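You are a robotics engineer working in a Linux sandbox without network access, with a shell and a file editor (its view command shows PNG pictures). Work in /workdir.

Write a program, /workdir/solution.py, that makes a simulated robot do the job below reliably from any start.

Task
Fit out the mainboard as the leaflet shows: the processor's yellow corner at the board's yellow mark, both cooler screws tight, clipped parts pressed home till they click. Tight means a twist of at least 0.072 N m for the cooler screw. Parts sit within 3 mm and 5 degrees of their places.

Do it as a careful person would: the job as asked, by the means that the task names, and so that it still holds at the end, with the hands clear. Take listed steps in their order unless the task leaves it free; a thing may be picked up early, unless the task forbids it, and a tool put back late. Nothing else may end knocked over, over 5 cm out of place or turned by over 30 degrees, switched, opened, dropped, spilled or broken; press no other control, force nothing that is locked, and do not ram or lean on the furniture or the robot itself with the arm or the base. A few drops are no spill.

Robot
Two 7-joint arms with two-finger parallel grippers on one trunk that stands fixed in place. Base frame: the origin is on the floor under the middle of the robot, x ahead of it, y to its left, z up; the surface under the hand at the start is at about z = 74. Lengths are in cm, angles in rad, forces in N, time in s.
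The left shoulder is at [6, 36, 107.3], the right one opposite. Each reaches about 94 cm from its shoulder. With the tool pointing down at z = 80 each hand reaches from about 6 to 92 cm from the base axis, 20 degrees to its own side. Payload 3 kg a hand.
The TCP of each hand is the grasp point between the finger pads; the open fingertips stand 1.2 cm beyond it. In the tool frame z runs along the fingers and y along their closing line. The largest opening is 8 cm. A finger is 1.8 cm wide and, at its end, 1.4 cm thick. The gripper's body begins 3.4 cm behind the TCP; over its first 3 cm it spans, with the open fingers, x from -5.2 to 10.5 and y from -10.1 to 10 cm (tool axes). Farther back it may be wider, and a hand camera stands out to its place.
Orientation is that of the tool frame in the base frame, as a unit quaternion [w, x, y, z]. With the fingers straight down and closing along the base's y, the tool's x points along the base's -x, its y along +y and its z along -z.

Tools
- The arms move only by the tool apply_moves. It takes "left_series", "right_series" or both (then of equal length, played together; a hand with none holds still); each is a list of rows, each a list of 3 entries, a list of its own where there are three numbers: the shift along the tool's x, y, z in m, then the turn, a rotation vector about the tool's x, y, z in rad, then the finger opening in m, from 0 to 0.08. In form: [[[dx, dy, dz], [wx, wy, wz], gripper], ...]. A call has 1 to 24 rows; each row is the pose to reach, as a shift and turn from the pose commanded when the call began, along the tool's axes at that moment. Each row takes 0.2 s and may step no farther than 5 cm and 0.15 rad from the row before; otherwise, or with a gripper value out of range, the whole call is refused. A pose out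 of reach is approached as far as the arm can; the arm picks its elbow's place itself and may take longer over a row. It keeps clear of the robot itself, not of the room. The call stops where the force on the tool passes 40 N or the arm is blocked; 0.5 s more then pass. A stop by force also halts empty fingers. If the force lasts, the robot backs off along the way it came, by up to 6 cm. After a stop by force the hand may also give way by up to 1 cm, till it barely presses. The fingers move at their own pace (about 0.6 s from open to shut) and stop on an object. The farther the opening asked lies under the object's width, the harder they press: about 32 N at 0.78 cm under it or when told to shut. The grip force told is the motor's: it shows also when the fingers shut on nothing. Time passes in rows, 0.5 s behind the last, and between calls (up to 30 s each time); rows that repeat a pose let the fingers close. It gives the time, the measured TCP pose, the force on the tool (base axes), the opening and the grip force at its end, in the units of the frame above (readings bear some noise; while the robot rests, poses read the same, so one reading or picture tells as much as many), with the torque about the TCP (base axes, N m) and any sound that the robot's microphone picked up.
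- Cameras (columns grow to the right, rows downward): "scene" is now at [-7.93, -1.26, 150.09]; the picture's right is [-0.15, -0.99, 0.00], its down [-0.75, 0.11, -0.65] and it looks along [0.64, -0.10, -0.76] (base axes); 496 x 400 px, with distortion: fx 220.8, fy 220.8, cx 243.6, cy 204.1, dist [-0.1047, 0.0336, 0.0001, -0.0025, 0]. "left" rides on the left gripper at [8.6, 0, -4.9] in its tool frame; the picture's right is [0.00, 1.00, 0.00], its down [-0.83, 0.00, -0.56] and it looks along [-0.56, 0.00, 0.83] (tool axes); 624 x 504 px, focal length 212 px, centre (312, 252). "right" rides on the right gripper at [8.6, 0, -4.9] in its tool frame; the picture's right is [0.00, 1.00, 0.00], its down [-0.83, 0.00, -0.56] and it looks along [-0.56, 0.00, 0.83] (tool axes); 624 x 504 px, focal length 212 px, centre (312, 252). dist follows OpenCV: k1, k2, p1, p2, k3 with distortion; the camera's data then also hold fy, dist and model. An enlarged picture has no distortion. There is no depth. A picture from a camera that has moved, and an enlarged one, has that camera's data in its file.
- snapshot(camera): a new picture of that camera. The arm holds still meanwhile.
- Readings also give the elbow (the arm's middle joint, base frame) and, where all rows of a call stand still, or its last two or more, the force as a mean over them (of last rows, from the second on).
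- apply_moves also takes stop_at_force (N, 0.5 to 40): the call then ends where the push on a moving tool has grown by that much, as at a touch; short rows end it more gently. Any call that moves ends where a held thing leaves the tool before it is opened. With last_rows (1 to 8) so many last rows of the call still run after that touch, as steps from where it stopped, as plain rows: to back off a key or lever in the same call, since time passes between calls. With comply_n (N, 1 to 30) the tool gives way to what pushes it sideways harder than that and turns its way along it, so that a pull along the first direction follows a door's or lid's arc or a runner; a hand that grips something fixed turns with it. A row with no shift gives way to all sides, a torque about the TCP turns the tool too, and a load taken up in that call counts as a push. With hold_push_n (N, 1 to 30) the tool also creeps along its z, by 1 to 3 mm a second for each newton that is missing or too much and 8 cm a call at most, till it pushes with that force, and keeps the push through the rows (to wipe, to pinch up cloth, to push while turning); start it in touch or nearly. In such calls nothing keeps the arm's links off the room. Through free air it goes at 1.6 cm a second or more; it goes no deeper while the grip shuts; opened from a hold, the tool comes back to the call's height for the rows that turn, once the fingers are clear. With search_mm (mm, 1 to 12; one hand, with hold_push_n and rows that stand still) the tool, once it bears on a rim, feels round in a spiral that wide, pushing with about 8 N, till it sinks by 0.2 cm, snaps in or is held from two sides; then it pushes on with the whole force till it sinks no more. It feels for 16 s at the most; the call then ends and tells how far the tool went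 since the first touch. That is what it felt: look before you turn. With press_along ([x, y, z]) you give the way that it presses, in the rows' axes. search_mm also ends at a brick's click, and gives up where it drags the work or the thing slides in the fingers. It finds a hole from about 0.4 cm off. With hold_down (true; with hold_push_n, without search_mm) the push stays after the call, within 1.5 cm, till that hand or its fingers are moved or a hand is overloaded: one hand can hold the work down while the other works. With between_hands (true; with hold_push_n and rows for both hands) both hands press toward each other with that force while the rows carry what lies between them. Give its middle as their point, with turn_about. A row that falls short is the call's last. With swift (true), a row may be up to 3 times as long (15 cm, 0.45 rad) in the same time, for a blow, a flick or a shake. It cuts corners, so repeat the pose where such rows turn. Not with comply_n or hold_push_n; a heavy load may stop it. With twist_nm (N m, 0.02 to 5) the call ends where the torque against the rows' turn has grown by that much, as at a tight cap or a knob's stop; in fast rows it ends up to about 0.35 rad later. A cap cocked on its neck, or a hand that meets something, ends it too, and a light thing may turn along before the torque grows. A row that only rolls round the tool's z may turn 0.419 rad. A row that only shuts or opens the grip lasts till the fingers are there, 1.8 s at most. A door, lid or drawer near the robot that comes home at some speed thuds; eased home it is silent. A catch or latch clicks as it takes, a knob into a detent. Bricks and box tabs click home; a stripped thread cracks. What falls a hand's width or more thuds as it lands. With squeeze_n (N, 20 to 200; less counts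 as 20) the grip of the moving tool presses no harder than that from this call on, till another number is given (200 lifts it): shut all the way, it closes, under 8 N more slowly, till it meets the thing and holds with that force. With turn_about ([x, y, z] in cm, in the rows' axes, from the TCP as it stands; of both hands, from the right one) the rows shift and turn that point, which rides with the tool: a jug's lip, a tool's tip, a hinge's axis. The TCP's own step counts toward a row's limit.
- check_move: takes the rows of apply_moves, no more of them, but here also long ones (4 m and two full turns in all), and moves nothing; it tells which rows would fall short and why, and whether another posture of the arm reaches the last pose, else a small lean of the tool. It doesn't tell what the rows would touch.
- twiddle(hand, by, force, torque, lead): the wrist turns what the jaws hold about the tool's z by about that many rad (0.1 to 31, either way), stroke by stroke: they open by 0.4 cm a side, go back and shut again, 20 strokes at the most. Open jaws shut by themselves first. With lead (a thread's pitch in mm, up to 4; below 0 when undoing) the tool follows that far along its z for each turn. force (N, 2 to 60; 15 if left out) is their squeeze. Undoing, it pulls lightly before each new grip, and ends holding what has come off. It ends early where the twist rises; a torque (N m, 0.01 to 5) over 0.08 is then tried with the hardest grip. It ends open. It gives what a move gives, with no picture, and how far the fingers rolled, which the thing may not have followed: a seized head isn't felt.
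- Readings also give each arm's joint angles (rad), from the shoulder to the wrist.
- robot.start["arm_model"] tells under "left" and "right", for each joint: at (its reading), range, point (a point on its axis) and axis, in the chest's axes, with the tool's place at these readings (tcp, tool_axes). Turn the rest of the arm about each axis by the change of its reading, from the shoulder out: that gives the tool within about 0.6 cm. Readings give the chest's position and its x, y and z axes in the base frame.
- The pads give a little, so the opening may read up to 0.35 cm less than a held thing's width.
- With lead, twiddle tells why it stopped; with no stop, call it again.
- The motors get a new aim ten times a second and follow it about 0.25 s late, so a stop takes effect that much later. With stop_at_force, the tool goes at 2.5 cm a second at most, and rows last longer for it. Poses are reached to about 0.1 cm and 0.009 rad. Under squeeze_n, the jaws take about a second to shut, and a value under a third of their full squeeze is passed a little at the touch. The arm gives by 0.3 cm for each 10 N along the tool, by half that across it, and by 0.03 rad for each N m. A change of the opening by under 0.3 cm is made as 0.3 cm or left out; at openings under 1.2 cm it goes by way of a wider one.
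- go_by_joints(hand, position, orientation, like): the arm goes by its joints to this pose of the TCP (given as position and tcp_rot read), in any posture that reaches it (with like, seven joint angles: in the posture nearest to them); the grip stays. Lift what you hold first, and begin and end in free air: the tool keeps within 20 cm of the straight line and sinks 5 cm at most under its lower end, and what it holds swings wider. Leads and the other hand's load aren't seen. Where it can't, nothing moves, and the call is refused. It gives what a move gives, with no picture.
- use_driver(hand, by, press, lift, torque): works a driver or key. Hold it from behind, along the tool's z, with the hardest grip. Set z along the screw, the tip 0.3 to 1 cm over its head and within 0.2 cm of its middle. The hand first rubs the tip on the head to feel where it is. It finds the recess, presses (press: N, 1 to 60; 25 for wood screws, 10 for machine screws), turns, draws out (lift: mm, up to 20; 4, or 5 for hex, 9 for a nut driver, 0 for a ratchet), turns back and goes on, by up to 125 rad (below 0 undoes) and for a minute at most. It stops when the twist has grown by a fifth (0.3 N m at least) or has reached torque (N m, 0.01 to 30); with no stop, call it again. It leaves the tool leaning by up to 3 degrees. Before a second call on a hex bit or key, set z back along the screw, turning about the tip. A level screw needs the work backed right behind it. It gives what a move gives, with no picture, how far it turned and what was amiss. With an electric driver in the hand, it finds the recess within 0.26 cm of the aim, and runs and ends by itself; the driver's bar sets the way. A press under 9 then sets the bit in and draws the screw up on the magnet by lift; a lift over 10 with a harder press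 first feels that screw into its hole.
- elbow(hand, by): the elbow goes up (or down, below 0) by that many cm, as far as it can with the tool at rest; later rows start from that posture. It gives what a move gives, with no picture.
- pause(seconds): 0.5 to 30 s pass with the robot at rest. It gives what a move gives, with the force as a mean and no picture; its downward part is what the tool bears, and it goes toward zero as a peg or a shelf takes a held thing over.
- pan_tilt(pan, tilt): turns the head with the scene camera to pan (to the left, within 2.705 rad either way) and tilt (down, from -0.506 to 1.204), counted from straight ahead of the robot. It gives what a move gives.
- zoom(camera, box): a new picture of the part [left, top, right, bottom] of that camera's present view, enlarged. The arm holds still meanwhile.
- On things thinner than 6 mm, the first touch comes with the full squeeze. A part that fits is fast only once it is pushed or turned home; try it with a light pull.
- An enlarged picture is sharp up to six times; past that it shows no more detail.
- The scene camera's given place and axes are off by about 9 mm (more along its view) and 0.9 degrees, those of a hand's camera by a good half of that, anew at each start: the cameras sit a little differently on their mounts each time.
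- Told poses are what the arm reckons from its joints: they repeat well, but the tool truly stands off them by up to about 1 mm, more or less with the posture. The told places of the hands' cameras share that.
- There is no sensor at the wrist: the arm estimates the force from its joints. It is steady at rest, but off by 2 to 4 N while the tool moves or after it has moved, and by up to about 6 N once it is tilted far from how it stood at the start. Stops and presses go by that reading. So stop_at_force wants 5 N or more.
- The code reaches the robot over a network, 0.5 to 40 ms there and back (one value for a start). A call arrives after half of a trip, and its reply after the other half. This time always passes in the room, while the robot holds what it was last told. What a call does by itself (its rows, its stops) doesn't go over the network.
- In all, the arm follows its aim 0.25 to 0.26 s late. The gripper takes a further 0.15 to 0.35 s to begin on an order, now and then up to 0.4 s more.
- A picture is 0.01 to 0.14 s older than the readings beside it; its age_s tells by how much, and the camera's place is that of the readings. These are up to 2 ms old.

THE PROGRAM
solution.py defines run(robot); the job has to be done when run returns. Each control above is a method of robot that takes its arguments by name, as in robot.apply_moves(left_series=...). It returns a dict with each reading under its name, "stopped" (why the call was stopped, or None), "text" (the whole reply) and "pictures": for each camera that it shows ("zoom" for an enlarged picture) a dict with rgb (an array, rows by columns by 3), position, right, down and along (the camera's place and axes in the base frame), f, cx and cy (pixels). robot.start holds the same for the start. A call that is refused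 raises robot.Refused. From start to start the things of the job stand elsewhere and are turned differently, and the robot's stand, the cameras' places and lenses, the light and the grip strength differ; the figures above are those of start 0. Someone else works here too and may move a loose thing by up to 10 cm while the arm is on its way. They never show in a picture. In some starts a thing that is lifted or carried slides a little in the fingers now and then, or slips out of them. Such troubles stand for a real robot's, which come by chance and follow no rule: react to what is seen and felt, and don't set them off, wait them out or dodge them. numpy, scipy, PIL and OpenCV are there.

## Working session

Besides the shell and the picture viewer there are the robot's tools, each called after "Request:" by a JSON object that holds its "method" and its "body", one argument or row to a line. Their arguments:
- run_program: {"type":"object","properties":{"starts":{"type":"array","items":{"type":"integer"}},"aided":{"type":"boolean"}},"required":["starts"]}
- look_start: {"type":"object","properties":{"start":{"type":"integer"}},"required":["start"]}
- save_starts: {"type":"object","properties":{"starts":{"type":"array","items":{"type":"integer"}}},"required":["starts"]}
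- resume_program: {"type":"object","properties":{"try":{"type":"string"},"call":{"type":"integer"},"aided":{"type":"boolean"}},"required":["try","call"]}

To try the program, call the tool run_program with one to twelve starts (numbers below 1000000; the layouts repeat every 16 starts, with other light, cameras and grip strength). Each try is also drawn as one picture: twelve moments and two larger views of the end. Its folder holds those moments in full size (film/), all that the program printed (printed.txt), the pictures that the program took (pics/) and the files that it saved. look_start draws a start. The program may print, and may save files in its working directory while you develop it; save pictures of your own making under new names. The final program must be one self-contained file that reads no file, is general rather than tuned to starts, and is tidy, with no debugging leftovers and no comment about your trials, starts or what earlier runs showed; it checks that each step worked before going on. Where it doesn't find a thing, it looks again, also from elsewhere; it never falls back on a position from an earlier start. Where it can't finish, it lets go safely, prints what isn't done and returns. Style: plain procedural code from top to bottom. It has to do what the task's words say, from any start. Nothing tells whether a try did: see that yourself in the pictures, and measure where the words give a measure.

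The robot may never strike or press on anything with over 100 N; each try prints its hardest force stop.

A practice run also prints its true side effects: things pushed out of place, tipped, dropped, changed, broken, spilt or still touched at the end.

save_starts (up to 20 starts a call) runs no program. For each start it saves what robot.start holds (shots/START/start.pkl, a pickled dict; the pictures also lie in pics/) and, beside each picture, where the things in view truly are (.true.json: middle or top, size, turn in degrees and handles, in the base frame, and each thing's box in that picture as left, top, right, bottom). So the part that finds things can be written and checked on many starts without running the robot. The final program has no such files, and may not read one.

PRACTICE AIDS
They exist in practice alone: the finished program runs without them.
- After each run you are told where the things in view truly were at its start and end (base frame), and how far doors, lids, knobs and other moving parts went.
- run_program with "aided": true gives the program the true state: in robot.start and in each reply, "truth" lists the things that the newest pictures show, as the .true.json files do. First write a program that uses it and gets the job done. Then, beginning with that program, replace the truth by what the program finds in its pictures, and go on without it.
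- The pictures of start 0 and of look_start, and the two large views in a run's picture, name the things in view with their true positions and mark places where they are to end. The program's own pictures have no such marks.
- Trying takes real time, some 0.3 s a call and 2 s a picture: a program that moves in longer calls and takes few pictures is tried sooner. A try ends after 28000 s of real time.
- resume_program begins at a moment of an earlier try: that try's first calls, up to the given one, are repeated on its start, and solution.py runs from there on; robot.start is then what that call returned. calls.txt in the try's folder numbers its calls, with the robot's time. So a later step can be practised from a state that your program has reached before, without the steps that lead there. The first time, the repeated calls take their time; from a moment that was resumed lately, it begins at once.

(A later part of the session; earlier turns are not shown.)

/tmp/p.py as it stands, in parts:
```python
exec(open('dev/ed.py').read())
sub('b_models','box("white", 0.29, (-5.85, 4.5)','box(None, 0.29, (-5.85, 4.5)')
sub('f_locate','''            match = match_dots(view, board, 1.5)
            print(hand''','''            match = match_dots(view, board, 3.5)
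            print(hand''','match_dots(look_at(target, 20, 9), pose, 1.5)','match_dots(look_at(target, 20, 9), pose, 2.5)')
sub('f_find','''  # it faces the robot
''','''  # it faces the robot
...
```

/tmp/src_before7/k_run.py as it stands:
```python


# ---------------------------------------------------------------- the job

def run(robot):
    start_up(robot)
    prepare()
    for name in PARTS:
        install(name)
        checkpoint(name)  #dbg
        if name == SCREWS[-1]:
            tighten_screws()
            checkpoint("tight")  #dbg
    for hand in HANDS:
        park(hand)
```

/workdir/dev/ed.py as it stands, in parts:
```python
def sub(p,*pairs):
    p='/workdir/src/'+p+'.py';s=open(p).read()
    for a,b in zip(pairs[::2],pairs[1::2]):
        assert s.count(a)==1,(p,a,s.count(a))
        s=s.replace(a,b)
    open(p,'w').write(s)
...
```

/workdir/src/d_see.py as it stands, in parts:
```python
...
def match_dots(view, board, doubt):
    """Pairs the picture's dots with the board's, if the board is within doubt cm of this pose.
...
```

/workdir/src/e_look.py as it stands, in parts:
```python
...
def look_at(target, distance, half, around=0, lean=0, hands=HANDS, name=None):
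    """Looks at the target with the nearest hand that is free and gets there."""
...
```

```bash
cd /workdir && cat src/h_hold.py src/i_fit.py
```

```text
# ---------------------------------------------------------------- holding

IN_PADS = np.array([1, 0, 1, 0, 1, 0])  # how a thing can slide between the fingers, in the tool's axes


def held_pose(hand):
    return tool(hand) @ S.held[hand][1]


def goal_for(hand, pose):
    """The tool's pose that puts the held thing at this pose."""
    return pose @ inverse(S.held[hand][1])


def held_fit(name, view, before):
    """Fits a held thing to a picture: where it was, where it may have sagged to, else wherever it fits."""
    pivot, spread = view.tool @ shift(z=0.6), np.array([0.1, 0.1, 0.1, 0.02, 0.03, 0.02])
    best = refine(name, [view], before, before, spread, pivot)
    sag = unit(-view.tool[2, :3] * IN_PADS[:3])
    reach = 0.2 * model_of(name).radius + 0.2
    near = [shift(*depth * sag) for depth in (0.13, 0.26, 0.4)]
    far = [nudge(slide) for slide in S.random.uniform(-1, 1, (120, 6)) * [0.6 * reach, 0, reach, 0, 0.12, 0]]
    for good, slides, gain, looser in ((0.93, near, 0.04, 1), (0.66, far, 0.17, 2)):
        if best[1] < good:
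            starts = pivot @ np.array(slides) @ inverse(pivot) @ before
            fits = [refine(name, [view], start, start, spread * looser, pivot, reach=0.15 * looser) for start in starts]
            best = max([best] + [found for found in fits if found[1] > best[1] + gain], key=lambda found: found[1])
    return best


def in_hand(hand):
    """Measures how the held thing sits in the fingers."""
    name, grip = S.held[hand]
    model = model_of(name)
    view = photograph(hand, apply(held_pose(hand), model.middle), 1.1 * model.radius + 0.3)
    check_holds()
    pose, match = held_fit(name, view, view.tool @ grip)
    keep("held", view, pose=pose, name=name)  #dbg
    print("in hand", name, six(inverse(view.tool) @ pose @ inverse(grip)), round(match, 2), width(hand))  #dbg
    if match > 0.7 * clear_match(name):
        S.held[hand] = name, inverse(view.tool) @ pose


def stand_off(name, grasp, pose=None, opening=0.0):
    """How far the hand has to back off from this grasp for its fingertips to be clear of the thing.

    Given the thing's pose, the fingers, at this opening, are to be clear of the things round it as well.
    """
    backs = np.arange(1, 9, 0.25)
    poses = np.array([grasp @ shift(z=-back) for back in backs])
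    clear = gaps(poses, hand_boxes(0), model_of(name).boxes, -np.inf) > 0.6
    if pose is not None:
        clear &= gaps(pose @ poses @ shift(z=0.3), hand_boxes(opening), obstacles(name)) > 0.15
    return backs[clear.argmax()] if clear.any() else backs[-1]


def reach_in(hand, goal, back, force):
    """Moves the open fingers round a thing from back cm away; draws back if they meet something."""
    settle(hand, goal @ shift(z=0.3 - back), 0.07)
    for _ in range(2):
        if not move(hand, goal, 0.4, stop_at_force=force)["stopped"]:
            break
    print("reach in", six(inverse(goal) @ tool(hand)))  #dbg
    if apart(tool(hand), goal)[0] > 0.25:
        move(hand, goal @ shift(z=-back), 1)
        raise Trouble("the fingers met something")
    settle(hand, goal, 0.06)


def grip_shut(hand, name, pose, hold, askew=0.0):
    """Shuts the fingers on a thing; tells whether they hold it. Caught askew, it may seem that much wider."""
    set_fingers(hand, 0)
    if S.reading[hand + "_gripper_force"] < 10:
        stay(hand, 4)
    print("shut", width(hand), hold.span, brief(S.reading, {hand + "_series": 0}))  #dbg
    if not max(hold.least, 0.15) < width(hand) < hold.span + 0.16 + askew:
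        set_fingers(hand, hold.opening)
        return False
    S.held[hand] = name, nudge(IN_PADS * six_of(inverse(tool(hand)) @ pose @ hold.reach)) @ inverse(hold.grasp)
    return True


def pick(name, plan, rise=3.5):
    """Takes a thing up."""
    hand, hold, model = plan.hand, plan.hold, model_of(name)
    S.tried.append((name, hand, plan.number))
    print("pick", name, hand, six(hold.reach @ DOWN), float(hold.opening))  #dbg
    pose, back = plan.pose, stand_off(name, hold.reach, plan.pose, hold.opening)
    set_fingers(hand, hold.opening)
    travel(hand, pose @ hold.reach @ shift(z=-back))
    view = photograph(hand, middle_of(name), 1.2 * model.radius + 0.3)
    if in_sight(name, view, pose):
        freedom = LEVEL * [1, 1, 1, 1, 1, name not in SCREWS or abs(pose[2, 2]) < 0.9]
        pose, match = fit(name, [view], pose, min(0.15, 0.1 * model.radius), freedom)
        keep(name, view, pose=pose)  #dbg
        print("hover", name, six(inverse(plan.pose) @ pose), round(match, 2), back)  #dbg
        if match < 0.75 * clear_match(name) or apart(pose @ hold.reach, plan.pose @ hold.reach)[0] > 0.6:
            raise Trouble(f"the {name} is no longer where it was")
    S.things[name] = S.origin = pose
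    goal = pose @ hold.reach
    reach_in(hand, goal, back, 8)
    if not grip_shut(hand, name, pose, hold, 0 if hold.square else 0.35):
        move(hand, goal @ shift(z=-back), 1)
        raise Trouble(f"the fingers did not get hold of the {name}")
    if move(hand, raised(tool(hand), rise), 0.7)["stopped"]:
        raise Trouble(f"the {name} does not come free")


def release(hand, others):
    """Opens the fingers as far as the others leave room, and draws them back."""
    name, grip = S.held[hand]
    S.things[name], S.held[hand] = held_pose(hand), None
    openings = width(hand) + np.array([1.6, 1.2, 0.9, 0.65, 0.45])
    room = hand_gaps(np.tile(tool(hand), (5, 1, 1)), openings, others, -np.inf)
    set_fingers(hand, openings[np.argmax(room > min(0.25, room[-1] - 0.02))])
    move(hand, tool(hand) @ shift(z=-stand_off(name, inverse(grip))), 0.7)


def strain_at(hand, places, wider):
    """The strain of having the held thing at each of the places, with room to open the fingers wider.

    If there is no other way, the fingers may brush against things.
    """
    poses = goal_for(hand, np.reshape(places, (-1, 4, 4)))
    for slack in (0, 0.15, 0.3):
        costs = strain(hand, poses, np.full(len(poses), width(hand) + wider), obstacles(), slack=slack)
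        if np.isfinite(costs).any():
            break
    return costs


def put_down(hand, places):
    """Sets the held thing down at the handiest of the places."""
    name = S.held[hand][0]
    costs = strain_at(hand, places, 0.6) + [apart(place, held_pose(hand))[0] / 100 for place in places]
    if not np.isfinite(costs).any():
        raise NoWay(f"there is no place for the {name}")
    place = places[costs.argmin()]
    print("put down", name, show(place))  #dbg
    travel(hand, goal_for(hand, raised(place, 3)))
    in_hand(hand)
    settle(hand, goal_for(hand, raised(place, 2.6)), 0.08)
    move(hand, goal_for(hand, raised(place, -0.15)), 0.3, stop_at_force=6)
    release(hand, obstacles())
    S.things[name] = place


def meet(giver):
    """Brings the held part and the other hand together. Gives the hold that this hand is to take."""
    (name, grip), taker = S.held[giver], other_hand(giver)
    park(taker)
    for hold, place in handovers(name, giver, inverse(grip), width(giver), taking_costs(name, taker), slack=0.15):
        goal, ready = goal_for(giver, place), place @ hold.grasp @ shift(z=-stand_off(name, hold.grasp) - 4)
        if route(giver, S.aim[giver], goal, all_but(giver)) \
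                and route(taker, S.aim[taker], ready, joined(obstacles(), placed(carried(giver), goal))):
            print("handover", show(place), six(hold.grasp @ DOWN), hold.span)  #dbg
            set_fingers(taker, hold.opening)
            travel(giver, goal)
            travel(taker, ready, alone=False)
            return hold
    raise NoWay(f"the {name} cannot be passed to the other hand")


def seen_by_taker(giver, grasp):
    """The pose of the part in the one hand as the other hand's camera sees it."""
    name, before = S.held[giver][0], held_pose(giver)
    model = model_of(name)
    view = photograph(other_hand(giver), apply(before, model.middle), 1.1 * model.radius + 0.4)
    sight = np.linalg.qr((before[:3, 3] - camera(view)[:3, 3])[:, None], "complete")[0]
    pivot = shift(*(before @ grasp)[:3, 3])
    pivot[:3, :3] = sight * np.linalg.det(sight)
    pose, match = refine(name, [view], before, before, np.array([0.05, 0.2, 0.2, 0.015, 0.015, 0.015]), pivot,
                         placed(hand_boxes(width(giver)), tool(giver)), 0.25)
    keep("taker", view, pose=pose, name=name)  #dbg
    print("taker sees", six(inverse(before @ grasp) @ pose @ grasp), round(match, 2))  #dbg
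    return pose if match > 0.7 * clear_match(name) else before


def hand_over(giver):
    """Passes the held part to the other hand, in a hold with which that one can seat it."""
    name, taker, hold = S.held[giver][0], other_hand(giver), meet(giver)
    back = stand_off(name, hold.grasp) + 0.4
    in_hand(giver)
    move(taker, held_pose(giver) @ hold.grasp @ shift(z=-back), 1.5, stop_at_force=8)
    pose = seen_by_taker(giver, hold.grasp)
    checkpoint("meeting")  #dbg
    reach_in(taker, pose @ hold.grasp, back, 6)
    if not grip_shut(taker, name, pose, hold, 0.1 * hold.span):
        move(taker, pose @ hold.grasp @ shift(z=-back - 4), 1)
        raise Trouble(f"the other hand did not get hold of the {name}")
    release(giver, placed(hand_boxes(width(taker)), tool(taker)))
    move(giver, tool(giver) @ shift(z=-5), 2)
    in_hand(taker)


# ---------------------------------------------------------------- fitting a part

ROUND_ABOUT = np.array([(0, 0), (0, 0), (1, 0), (-1, 0), (0, 1), (0, -1), (1, 1), (-1, -1), (1, -1), (-1, 1)])


def sight_board(hand, point):
    """Measures the board's pose by the dots round a point on it. Tells whether they were seen."""
    board = S.things["board"]
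    for target, half in ((0.8 * point * [1, 1, 0], 6), (0 * point, 11)):
        view = photograph(hand, apply(board, target), half)
        match = match_dots(view, board, 0.3) or match_dots(view, board, 1.5)
        keep("dots", view)  #dbg
        print("dots", match and (six(inverse(board) @ match[0]), len(match[1])))  #dbg
        if match and len(match[1]) >= 10:
            put("board", levelled(match[0]))
            return True
    return False


def best_seat(hand):
    """The handiest way to seat the part as it is held; None if there is none."""
    seats = PARTS[S.held[hand][0]].seats
    costs = strain_at(hand, S.things["board"] @ seats, 0.4)
    print("seat costs", costs.min().round(1))  #dbg
    return seats[costs.argmin()] if np.isfinite(costs).any() else None


def over_seat(hand, seat, height):
    return goal_for(hand, raised(S.things["board"] @ seat, height))


def off_seat(hand, seat):
    """The held thing's pose as seen from its seat."""
    return inverse(S.things["board"] @ seat) @ held_pose(hand)


def push_down(hand, force, count, **options):
    way = S.aim[hand][:3, :3].T @ [0, 0, -1]
    return stay(hand, count, hold_push_n=force, press_along=way.tolist(), **options)


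def bear_down(hand, force):
    """Takes a step toward pressing with this force, and straight down, although the arm gives slantwise."""
    felt = S.reading[hand + "_force"] - S.idle
    down = 0.04 * np.clip(force - felt[2], -20, 7)
    inward = unit((shoulder(hand) - tool(hand)[:3, 3])[:2])
    move(hand, shift(*(0.007 * felt[:2] + 0.15 * down * inward), -down) @ S.aim[hand])


def ease_off(hand):
    """Takes the push off what the hand bears on."""
    for _ in range(5):
        if S.reading[hand + "_force"][2] - S.idle[2] > 4:
            bear_down(hand, 0)
    print("eased", brief(S.reading, {hand + "_series": 0}))  #dbg


def bring_over(hand, seat, height):
    """Brings the held thing above its seat and measures the board from there."""
    for _ in range(2):
        travel(hand, over_seat(hand, seat, height))
        if sight_board(hand, seat[:3, 3]):
            return
        park(hand)
        locate("board")


def lower(hand, seat, aside):
    """Lowers the held part onto its seat, a little aside, till it touches. Tells whether it has gone in."""
    name, grip = S.held[hand]
    kind, aim = PARTS[name], seat @ shift(*aside)
    in_hand(hand)
    if apart(grip, S.held[hand][1])[1] > 3 and best_seat(hand) is None:
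        raise Trouble(f"the {name} has turned in the fingers")
    settle(hand, over_seat(hand, aim, kind.entry + 0.3))
    S.idle = np.array(S.reading[hand + "_force"])
    print("over", six(off_seat(hand, seat)))  #dbg
    for _ in range(2):
        move(hand, over_seat(hand, aim, -0.1), 0.15, stop_at_force=6)
        print("lowered", six(off_seat(hand, seat)))  #dbg
        if off_seat(hand, seat)[2, 3] < kind.home:
            return True
    return False


def back_up(hand, seat):
    """Lifts the held part off its seat and measures the board anew."""
    move(hand, raised(tool(hand), PARTS[S.held[hand][0]].entry + 0.9 - off_seat(hand, seat)[2, 3]), 0.5)
    sight_board(hand, seat[:3, 3])


def lay_in(hand, seat):
    """Lays a loose part into its seat; where it catches, tries again a little aside."""
    name = S.held[hand][0]
    for aside in 0.09 * ROUND_ABOUT:
        if lower(hand, seat, aside):
            if name not in SCREWS:
                push_down(hand, 8, 4)
                ease_off(hand)
            return
        back_up(hand, seat)
    raise Trouble(f"the {name} does not go into its seat")


def press_home(hand):
    """Pushes down ever harder till the clips snap, and eases off again; tells whether they did."""
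    for _ in range(14):
        if "snap" in S.sounds or S.reading[hand + "_force"][2] - S.idle[2] > 31:
            break
        bear_down(hand, 34)
        print("push", show(tool(hand)), brief(S.reading, {hand + "_series": 0}))  #dbg
    ease_off(hand)
    return "snap" in S.sounds


def clip_in(hand, seat):
    """Presses a part home till it clicks; where it catches, feels round for the way in."""
    name, S.sounds = S.held[hand][0], ""
    for attempt, aside in enumerate(0.09 * ROUND_ABOUT[:6]):
        entered = lower(hand, seat, aside)
        if attempt and not entered:
            push_down(hand, 14, 4, search_mm=4)
            print("searched", six(off_seat(hand, seat)), brief(S.reading, {hand + "_series": 0}))  #dbg
        if (entered or attempt) and press_home(hand) or "snap" in S.sounds:
            return
        if entered and (attempt > 1 or tool(hand)[2, 2] > -0.96):
            release(hand, obstacles())
            raise Trouble(f"the {name} has to be gripped anew to be pressed home")
        back_up(hand, seat)
    raise Trouble(f"the {name} does not click home")


def seat_taken(name, pose):
    """The seat in which a part with this pose sits; None if there is none."""
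    for seat in PARTS[name].seats:
        away = inverse(S.things["board"] @ seat) @ pose
        lowest, angle = (-0.7, 10) if name in SCREWS else (-0.25, 3)
        if np.hypot(*away[:2, 3]) < 0.2 and lowest < away[2, 3] < 0.25 and apart(np.eye(4), away)[1] < angle:
            return seat
    return None


def seen_seated(hand, name):
    """Whether a picture shows the part to sit in its seat."""
    model, pose = model_of(name), S.things[name]
    view = photograph(hand, middle_of(name), 1.2 * model.radius + 0.3)
    spread = np.array([0.05, 0.05, 0.2, 0.03, 0.03, 0.01]) * np.repeat([1, 3 / model.radius], 3)
    found, match = refine(name, [view], pose, pose, spread, pose, obstacles(name))
    keep("after", view, pose=found, name=name)  #dbg
    print("after", six(inverse(pose) @ found), round(match, 2))  #dbg
    return match > 0.8 * clear_match(name) and seat_taken(name, found) is not None


def seat_part(hand):
    """Puts the held part into its seat, and notes it as seated once that is heard or seen."""
    name, seat = S.held[hand][0], best_seat(hand)
    if seat is None:
        raise Trouble(f"the {name} cannot be seated as it is held")
    kind = PARTS[name]
    bring_over(hand, seat, kind.entry + 1.6)
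    checkpoint("over " + name)  #dbg
    if kind.clips:
        clip_in(hand, seat)
        S.seats[name] = seat
    else:
        lay_in(hand, seat)
    print("seated", six(off_seat(hand, seat)))  #dbg
    release(hand, obstacles())
    put(name, S.things["board"] @ seat)
    move(hand, raised(tool(hand), 1.5))
    if not kind.clips and seen_seated(hand, name):
        S.seats[name] = seat


def let_go(hand):
    """Sets down what the hand holds: in its stand or on the bare table, else where it was taken, else anyhow."""
    name = S.held[hand][0]
    move(hand, raised(tool(hand), 2), 0.7)
    if name == "driver":
        return return_driver(hand)
    for places in (free_spots(name), [S.origin], free_spots(name, [resting(name, held_pose(hand))])):
        try:
            return put_down(hand, places)
        except NoWay:
            continue
    set_down_here(hand)


def set_down_here(hand):
    """Lowers the held thing till it touches, and lets it go."""
    move(hand, raised(tool(hand), TABLE - tool(hand)[2, 3]), 0.5, stop_at_force=6)
    release(hand, obstacles())


def recover():
    """Frees the hands after a mishap, and looks round if things may have been pushed."""
    for hand in HANDS:
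        if S.held[hand]:
            let_go(hand)
    if S.doubt or "board" not in S.things:
        locate("board")
        renew_stock()


def install(name):
    """Fetches a part and fits it, with new attempts after a mishap."""
    laid = False
    for attempt in range(14):
        try:
            recover()
            if name in S.seats:
                return
            if name in SCREWS and not S.before:
                S.before = look_round(middle_of("board") + [0, 0, 2], 14)
            locate(name)
            seat = None if PARTS[name].clips else seat_taken(name, S.things[name])
            if seat is not None:
                S.seats[name] = seat
                continue
            plan, purpose = plan_pick(name, laid)
            pick(name, plan)
            in_hand(plan.hand)
            if purpose == "free":
                put_down(plan.hand, free_spots(name, [resting(name, held_pose(plan.hand))]))
            elif purpose == "lay":
                put_down(plan.hand, free_spots(name))
                laid = True
            elif best_seat(plan.hand) is None:
                checkpoint("picked " + name)  #dbg
                hand_over(plan.hand)
                seat_part(other_hand(plan.hand))
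            else:
                seat_part(plan.hand)
        except Trouble as trouble:
            print("Trying again:", trouble)
            trouble_seen(trouble)  #dbg
            if attempt % 3 == 2 and name in known(*S.seats):
                S.lost[name] = S.things.pop(name)  # perhaps something else has been taken for it
    if name not in S.seats:
        raise Trouble(f"the {name} could not be fitted")
```

```bash
cd /workdir && cat src/j_screws.py src/k_run.py dev/hooks.py
```

```text
# ---------------------------------------------------------------- the screws

def sight_tip(hand):
    """Measures where the held driver's tip is; the driver may have tipped in the fingers."""
    view = photograph(hand, apply(held_pose(hand), [0, 0, 6]), 4)
    check_holds()
    starts = [view.tool @ turn("y", pitch) @ S.held[hand][1] for pitch in (0, -1.3, 1.3, -2.6, 2.6, -4, 4)]
    spread = np.array([0.1, 0.1, 0.05, 0.01, 0.02, 0.01])
    fits = [refine("driver", [view], start, start, spread, view.tool, reach=0.3) for start in starts]
    found, match = max(fits, key=lambda found: found[1] + 0.1 * (found is fits[0]))
    keep("tip", view, pose=found, name="driver")  #dbg
    print("tip", six(inverse(held_pose(hand)) @ found), [round(f[1], 2) for f in fits])  #dbg
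    if match > 0.4:
        S.held[hand] = "driver", inverse(view.tool) @ found


def draw_out(hand, weight):
    """Takes the push and the twist off the bit, which else sticks in the screw's head."""
    move(hand, raised(S.aim[hand], 0.5))
    for _ in range(3):
        tip = shift(*held_pose(hand)[:3, 3])
        move(hand, tip @ turn("z", 1.5) @ inverse(tip) @ S.aim[hand])
        move(hand, raised(S.aim[hand], 0.3))
        print("draw", brief(S.reading, {hand + "_series": 0}))  #dbg
        if S.reading[hand + "_force"][2] > weight - 4.5:
            break
    move(hand, raised(S.aim[hand], 2), 0.5)


def tighten(hand, name):
    """Drives a screw in till it has sunk and the driver's clutch clicks."""
    heads = PARTS[name].seats @ shift(z=1.35)
    head = heads[strain_at(hand, S.things["board"] @ heads, 0).argmin()]
    bring_over(hand, head, 4)
    for aside in 0.15 * ROUND_ABOUT[:6]:
        sight_tip(hand)
        settle(hand, over_seat(hand, head @ shift(*aside), 0.5), 0.06)
        checkpoint("drive")  #dbg
        S.sounds, lowest, weight = "", np.inf, S.reading[hand + "_force"][2]
        for _ in range(6):
            push_down(hand, 12, 12)
            height = off_seat(hand, head)[2, 3]
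            print("drive", six(off_seat(hand, head)), brief(S.reading, {hand + "_series": 0}))  #dbg
            if "click" in S.sounds or height > lowest - 0.03 or height < -1.3:
                break
            lowest = height
        if "click" in S.sounds and height < -0.38:
            S.tight.append(name)
        draw_out(hand, weight)
        if name in S.tight:
            return
        sight_board(hand, head[:3, 3])
    del S.seats[name]
    raise Trouble(f"the {name} does not get tight")


def return_driver(hand):
    """Puts the driver back into its stand, turned as it stood if that can be done."""
    yaws = np.arange(-180, 180, 10)
    for attempt in range(4):
        place = driver_places(yaws)[(strain_at(hand, driver_places(yaws), 0.6) + np.abs(yaws)).argmin()]
        travel(hand, goal_for(hand, raised(place, 8)))
        view = photograph(hand, middle_of("stand"), 14)
        keep("stand", view, pose=S.things["stand"])  #dbg
        if renew("stand", [view]):
            continue
        sight_tip(hand)
        settle(hand, goal_for(hand, raised(place, 6.9)), 0.08)
        move(hand, goal_for(hand, raised(place, -0.2)), 0.5, stop_at_force=7)
        if attempt and held_pose(hand)[2, 3] > place[2, 3] + 1.5:
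            push_down(hand, 9, 4, search_mm=8)
            move(hand, raised(tool(hand), place[2, 3] - 0.2 - held_pose(hand)[2, 3]), 0.5, stop_at_force=7)
        print("driver back", six(inverse(place) @ held_pose(hand)))  #dbg
        if held_pose(hand)[2, 3] < place[2, 3] + 1.5:
            release(hand, obstacles())
            return put("driver", place)
        move(hand, raised(tool(hand), 1.5), 0.7)
    raise Trouble("the driver does not go back into its stand")


def driver_stands():
    return "driver" in S.things and S.things["driver"][2, 2] > 0.99 and S.things["driver"][2, 3] < TABLE + 2.2


def tighten_screws():
    """Fetches the electric driver, tightens both screws and puts it back, with new attempts after a mishap."""
    for _ in range(6):
        try:
            recover()
            for name in SCREWS:
                install(name)
            if len(S.tight) == 2 and driver_stands():
                return
            locate("driver")
            if driver_stands():
                S.in_stand = inverse(S.things["stand"]) @ S.things["driver"]
            plan = plan_driver()
            pick("driver", plan, rise=8)
            for name in SCREWS:
                if name not in S.tight:
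                    tighten(plan.hand, name)
            return return_driver(plan.hand)
        except Trouble as trouble:
            print("Trying again:", trouble)
            trouble_seen(trouble)  #dbg
    raise Trouble("the work with the driver could not be finished")


# ---------------------------------------------------------------- the job

def get_ready():
    """Finds all things, with new attempts if that fails."""
    for _ in range(3):
        try:
            return prepare()
        except Trouble as trouble:
            print("Looking again:", trouble)
            trouble_seen(trouble)  #dbg
    raise Trouble("the things could not be found")


def clear_hands():
    """Sets down whatever is still held, and takes the hands away from the work."""
    for hand in HANDS:
        for step in (let_go, set_down_here):
            try:
                if S.held[hand]:
                    step(hand)
            except Trouble as trouble:
                print("While letting go:", trouble)
    for hand in HANDS:
        try:
            park(hand)
        except Trouble as trouble:
            print("While drawing back:", trouble)


def run(robot):
    start_up(robot)
    try:
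        get_ready()
        for name in PARTS:
            install(name)
            checkpoint(name)  #dbg
            if name == SCREWS[-1]:
                tighten_screws()
                checkpoint("tight")  #dbg
    except Trouble as trouble:
        print("Giving up:", trouble)
        say("Giving up:", trouble)  #dbg
    clear_hands()
    undone = [f"{name} not fitted" for name in PARTS if name not in S.seats]
    undone += [f"{name} not tight" for name in SCREWS if name not in S.tight]
    undone += ["driver not in its stand"] * (not driver_stands())
    print("Not done: " + ", ".join(undone) if undone else "All parts are fitted and both screws are tight.")
    say(S.calls, undone or "ALL DONE")  #dbg

# ---- dev hooks
import pickle as _pk, time as _tm, os as _os, glob as _gl, traceback as _tb
np.set_printoptions(precision=3, suppress=True, linewidth=170)
LOG = []
S.calls = 0
def dump(name='log.pkl'): _pk.dump(LOG, open(name, 'wb'))
def show(p): return '(%.2f %.2f %.2f y%.1f t%.1f)'%(*p[:3,3],heading(p),np.degrees(np.arccos(max(-1,min(1,p[2,2])))))
def six(p): return '[%.2f %.2f %.2f | %.1f %.1f %.1f]'%(*p[:3,3],*np.degrees(rotation_vector(p)))
def _plain(v): return SimpleNamespace(**{**vars(v),'maps':[],'rgb':cv2.imencode('.jpg',v.rgb,[1,96])[1],'open':cv2.imencode('.png',v.open)[1]})
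def keep(tag,v,**kw):
    LOG.append(dict(tag=tag,view=_plain(v),mount=dict(S.mount),balance=dict(S.balance),things=dict(S.things),held=dict(S.held),call=S.calls,table_edge=getattr(S,"table_edge",30),truth=getattr(S,"truth",None),**kw));return v
def checkpoint(tag):
    d={k:v for k,v in vars(S).items() if k not in ('robot','models','reading')}
    d['before']=[]
    _pk.dump((tag,S.reading['time_s'],S.reading['left_position'],S.reading['right_position'],d),open('state_%s_%d.pkl'%(tag.replace(' ','_'),S.calls),'wb'));print('CHECKPOINT',tag,S.calls,S.reading['time_s'],'cpu %.0f'%_tm.process_time(),'MB',__import__('resource').getrusage(0).ru_maxrss//1024)
def restore(robot,path):
    tag,t,l,r,d=_pk.load(open(_gl.glob('/workdir/runs/'+path)[0],'rb'))
    S.sounds,S.seats,S.lost,S.tight,S.tried,S.doubt,S.in_stand='',{},{},[],[],False,IN_STAND
    vars(S).update(d);S.robot=robot;S.reading=robot.start;S.models={}
    print('RESTORED',tag,t,robot.start['time_s'],l,robot.start['left_position'])
say=print
_dbg=open('debug.txt','w')
def print(*a,**k): say('%d:'%S.calls,*a,file=_dbg,flush=True)
def brief(r,args):
    h=[x for x in HANDS if x+'_series' in args or args.get('hand')==x]
    return ' '.join('%s f%s tq%s w%.2f g%.0f'%(x[0],r[x+'_force'],r[x+'_wrist_torque'],r[x+'_grip_width'],r[x+'_gripper_force']) for x in h).replace(', ',',')+' | '+'|'.join(l.replace('the force on the tool changed by as much as was asked; the commanded pose now lies on the row\'s line, as far along as the tool got','FORCE') for l in r['text'].split('\n') if not l.startswith(('left_','right_','chest','head pan','time_s','left joints','right joints')))
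class Enough(Exception): pass
S.troubles=0;MAX_TROUBLES=10
def trouble_seen(t):
    say(S.calls,t);S.troubles+=1
    if S.troubles>=MAX_TROUBLES: raise Enough
def guarded(f):
    def run(robot):
        try: f(robot)
        except Enough: say('enough')
        except Exception: say(S.calls,_tb.format_exc()[-500:]);print(_tb.format_exc())
        finally: dump()
    return run
run=guarded(run)
_TN={'board':'bare mainboard','processor':'processor','frame':'socket frame','cooler':'processor cooler','tall sink':'tall regulator heat sink','low sink':'low regulator heat sink','chipset sink':'chipset heat sink','drive sink':'drive heat sink','screw':'cooler screw','fan':'cooler fan','memory':'memory stick','video card':'video card','network card':'network card'}
_seen={};_call0=call
def call(name,**a):
    r=_call0(name,**a)
    T=r.get('truth')
    if T and name=='zoom':
        T=[t for t in (T['things'] if isinstance(T,dict) else T) if 'centre' in t and 'yaw' in t]
        S.truth=T
        for h in HANDS:
            if S.held[h]:
                n,g=S.held[h];k=n.rstrip(' 12');p=tool(h)@g;m=apply(p,model_of(n).middle)
                c=[t for t in T if t['name']==_TN.get(k) or (k=='driver' and 'electric' in t['name'] and 'stand' not in t['name'])]
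                if c:
                    t=min(c,key=lambda t:np.linalg.norm(t['centre']-m))
                    print('TRUE held',n,'off(tool)',(tool(h)[:3,:3].T@(t['centre']-m)).round(2),'in tool',apply(inverse(tool(h)),t['centre']).round(2),'yaw',t['yaw'],'tilt',t['tilt'],'belief',show(p))
        hn=[_TN.get(x[0].rstrip(' 12')) for x in S.held.values() if x]
        for t in T:
            if t['name'] in hn: continue
            old=_seen.setdefault(t['name'],[]);c=np.array([*t['centre'],t['yaw']/10,t['tilt']/10])
            if old and min(abs(c-o).max() for o in old)>0.35 and (len(old)>1 or t['name'] not in('cooler screw','memory stick')): print('TRUE moved',t['name'],t['centre'],t['yaw'],t['tilt'],'first',old[0])
            if not old or min(abs(c-o).max() for o in old)>0.35: old.append(c)
    return r
```

```bash
cd /workdir && python3 - <<'E'
s=open('/tmp/p.py').read()
L=s.split('\n')
i=[k for k,l in enumerate(L) if l.startswith("sub('b_models'")][0]
del L[i]
s='\n'.join(L)
a=s.index("sub('f_locate'"); b=s.index("sub('f_find','''  # it faces")
s=s[:a]+"sub('f_find','match = match_dots(view, board, 1.5)','match = match_dots(view, board, 3.5)')\nsub('f_locate','match_dots(look_at(target, 20, 9), pose, 1.5)','match_dots(look_at(target, 20, 9), pose, 2.5)')\n"+s[b:]
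open('/tmp/p2.py','w').write(s)
E
grep -n "def take_stock\|def fit(\|def prepare\|def renew\|def find_board" src/*.py; cat dev/ed.py; cp -r src /tmp/src_042; python3 /tmp/p2.py; diff -r /tmp/src_042 src | head -100
```

```text
src/f_find.py:169:def take_stock(views):
src/f_find.py:190:def renew(name, views):
src/f_find.py:205:def renew_stock():
src/f_find.py:225:def find_board_and_mounts(board):
src/f_find.py:241:def fit(name, views, pose, doubt, freedom=LEVEL):
src/f_locate.py:196:def prepare():
def sub(p,*pairs):
    p='/workdir/src/'+p+'.py';s=open(p).read()
    for a,b in zip(pairs[::2],pairs[1::2]):
        assert s.count(a)==1,(p,a,s.count(a))
        s=s.replace(a,b)
    open(p,'w').write(s)
def between(p,a,b,new):
    p='/workdir/src/'+p+'.py';s=open(p).read();i=s.index(a);j=s.index(b,i) if b else len(s)
    open(p,'w').write(s[:i]+new+s[j:])
diff -r /tmp/src_042/f_find.py src/f_find.py
110a111,114
> def in_reach(poses):
>     return np.min([np.linalg.norm(poses[:, :2, 3] - shoulder(hand)[:2], axis=1) for hand in HANDS], 0) < 97
> 
> 
115a120,121
>     else:
>         poses = poses[in_reach(poses)]
132c138
<     poses = np.vstack([below, S.random.permutation(poses[misfit(name, poses, maps) < 0.3])[:40000]])
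---
>     poses = np.vstack([below, S.random.permutation(poses[(misfit(name, poses, maps) < 0.3) & in_reach(poses)])[:40000]])
145c151
<     for name in ("memory 1", "memory 2"):
---
>     for name in ("memory 1", "memory 2", "network card"):
194c200
<     poses = search(name, blanked(views, ["board"] + alike), middle_of(name), 12 + radius)[0]
---
>     poses = search(name, blanked(views, ["board", "leaflet"] + alike), middle_of(name), 12 + radius)[0]
231c237
<             match = match_dots(view, board, 1.5)
---
>             match = match_dots(view, board, 3.5)
diff -r /tmp/src_042/f_locate.py src/f_locate.py
72c72
<         match = match_dots(look_at(target, 20, 9), pose, 1.5)
---
>         match = match_dots(look_at(target, 20, 9), pose, 2.5)
diff -r /tmp/src_042/g_plan.py src/g_plan.py
96c96,98
<     ways = np.eye(3)[np.abs(vertical) < 0.55]
---
>     ways, skin = np.eye(3)[np.abs(vertical) < 0.55], np.vstack([model.face, model.edge])
>     if name == "network card":  # its chips leave no room for a fingertip
>         skin = np.vstack([skin, skin[(np.abs(skin[:, 1]) < 0.1) & (skin[:, 2] > 0.56)] - [0, 0.6, 0]])
101c103
<         points = apply(inverse(frame), np.vstack([model.face, model.edge]))
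---
>         points = apply(inverse(frame), skin)
220a223,232
> def fingertips(pose, span):
>     return apply(pose, [[0, -span / 2, 1.2], [0, span / 2, 1.2]])
> 
> 
> def staleness(name, tips):
>     """How often the thing has been tried with the fingertips at about these places."""
>     distances = [min(np.abs(tips - old).max(), np.abs(tips - old[::-1]).max()) for other, old in S.tried if other == name]
>     return np.exp(-np.square(distances)).sum()
> 
> 
229,230c241,244
<         picks += [SimpleNamespace(cost=costs[k] + 0.7 * S.tried.count((name, hand, k)), hand=hand, number=k,
<                                   pose=poses[k], hold=hold_of(holds, k)) for k in np.flatnonzero(np.isfinite(costs))]
---
>         for k in np.flatnonzero(np.isfinite(costs)):
>             tips = fingertips(poses[k] @ holds.reach[k], holds.span[k])
>             picks.append(SimpleNamespace(cost=costs[k] + 1.2 * staleness(name, tips), hand=hand, number=k,
>                                          pose=poses[k], hold=hold_of(holds, k), tips=tips))
diff -r /tmp/src_042/h_hold.py src/h_hold.py
88c88
<     S.tried.append((name, hand, plan.number))
---
>     S.tried.append((name, plan.tips))
```

```bash
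cd /workdir && ls runs | tail -12; cat dev/d.sh; grep -n "TRUE moved\|moved\|Trying" runs/042_start225/debug.txt | cut -c1-200 | head -60
```

```text
041_start221
041_start223
042_start224
042_start225
042_start229
042_start232
042_start233
042_start234
042_start236
042_start237
042_start238
042_start239
#!/bin/bash
# d.sh run from to
awk -F: -v a=$2 -v b=$3 '$1+0>=a && $1+0<=b' /workdir/runs/$1*/debug.txt | grep -v -E "unwind|CHECKPOINT|apply_moves.*FORCE" | sed 's/ inf//g' | cut -c1-${4:-170}
62:99: TRUE moved processor [54.8, -1.2, 76.1] 87.0 0 first [ 47.   18.7  75.7 -10.3   0. ]
86:132: TRUE moved socket frame [54.8, -1.2, 76.0] 176.0 0 first [51.2 41.6 74.4 -9.2  0. ]
115:172: TRUE moved low regulator heat sink [50.0, -0.9, 76.5] -93.0 0 first [53.5 28.8 74.7 -7.2  0. ]
143:210: TRUE moved tall regulator heat sink [53.9, -8.4, 76.9] -94.0 0 first [54.9 51.4 75.1 -0.6  0. ]
171:251: TRUE moved drive heat sink [60.0, -3.8, 76.3] -94.0 0 first [ 45.3  29.3  74.5 -13.5   0. ]
199:286: TRUE moved chipset heat sink [66.1, 7.4, 76.4] 86.0 0 first [66.8 45.4 74.6 -9.   0. ]
219:319: TRUE moved processor cooler [54.8, -1.3, 78.1] -94.0 0 first [69.2 34.4 75.8 -9.8  0. ]
237:375: TRUE moved cooler screw [42.0, -8.9, 74.3] -2.0 75 first [68.3 25.1 74.4 -4.3  7.5]
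270:433: TRUE moved cooler screw [55.0, 3.4, 77.1] 101.0 0 first [68.3 25.1 74.4 -4.3  7.5]
308:498: TRUE moved cooler screw [54.4, -5.9, 77.1] 84.0 0 first [68.3 25.1 74.4 -4.3  7.5]
318:515: TRUE moved electric cross screwdriver [55.1, 3.3, 97.0] -48.0 1 first [ 78.  -45.2  89.9  -8.8   0. ]
330:530: TRUE moved cooler screw [55.0, 3.4, 76.6] -22.0 0 first [68.3 25.1 74.4 -4.3  7.5]
331:530: TRUE moved electric cross screwdriver [54.4, -5.9, 97.0] -49.0 0 first [ 78.  -45.2  89.9  -8.8   0. ]
344:545: TRUE moved cooler screw [54.4, -5.9, 76.6] -38.0 0 first [68.3 25.1 74.4 -4.3  7.5]
345:545: TRUE moved electric cross screwdriver [78.0, -45.3, 97.9] -89.0 0 first [ 78.  -45.2  89.9  -8.8   0. ]
378:598: TRUE moved cooler fan [54.7, -1.3, 80.1] 86.0 0 first [ 78.4  21.5  74.7 -10.5   0. ]
407:641: TRUE moved memory stick [56.4, 6.7, 77.6] 86.0 0 first [ 46.8 -24.   76.3  18.    0.1]
434:679: TRUE moved memory stick [56.6, 9.1, 77.6] 86.0 0 first [ 46.8 -24.   76.3  18.    0.1]
462:714: TRUE moved network card [67.8, -6.1, 78.8] 87.0 0 first [ 57.1 -24.5  77.6  -9.    0.1]
468:718: Trying again: the right hand has no clear way
475:726: Trying again: the right hand has no clear way
496:764: Trying again: the other hand did not get hold of the video card
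499:770: TRUE moved card holder [56.6, -45.1, 75.4] -121.0 0 first [ 57.2 -25.   75.4  -9.    0. ]
502:780: TRUE moved video card [54.8, -49.5, 77.2] -173.0 72 first [ 71.6 -22.3  75.5 -14.2   8.8]
506:804: moved holder (57.21 -25.10 74.00 y-90.0 t0.0) (56.59 -45.18 74.00 y-120.6 t0.0)
```

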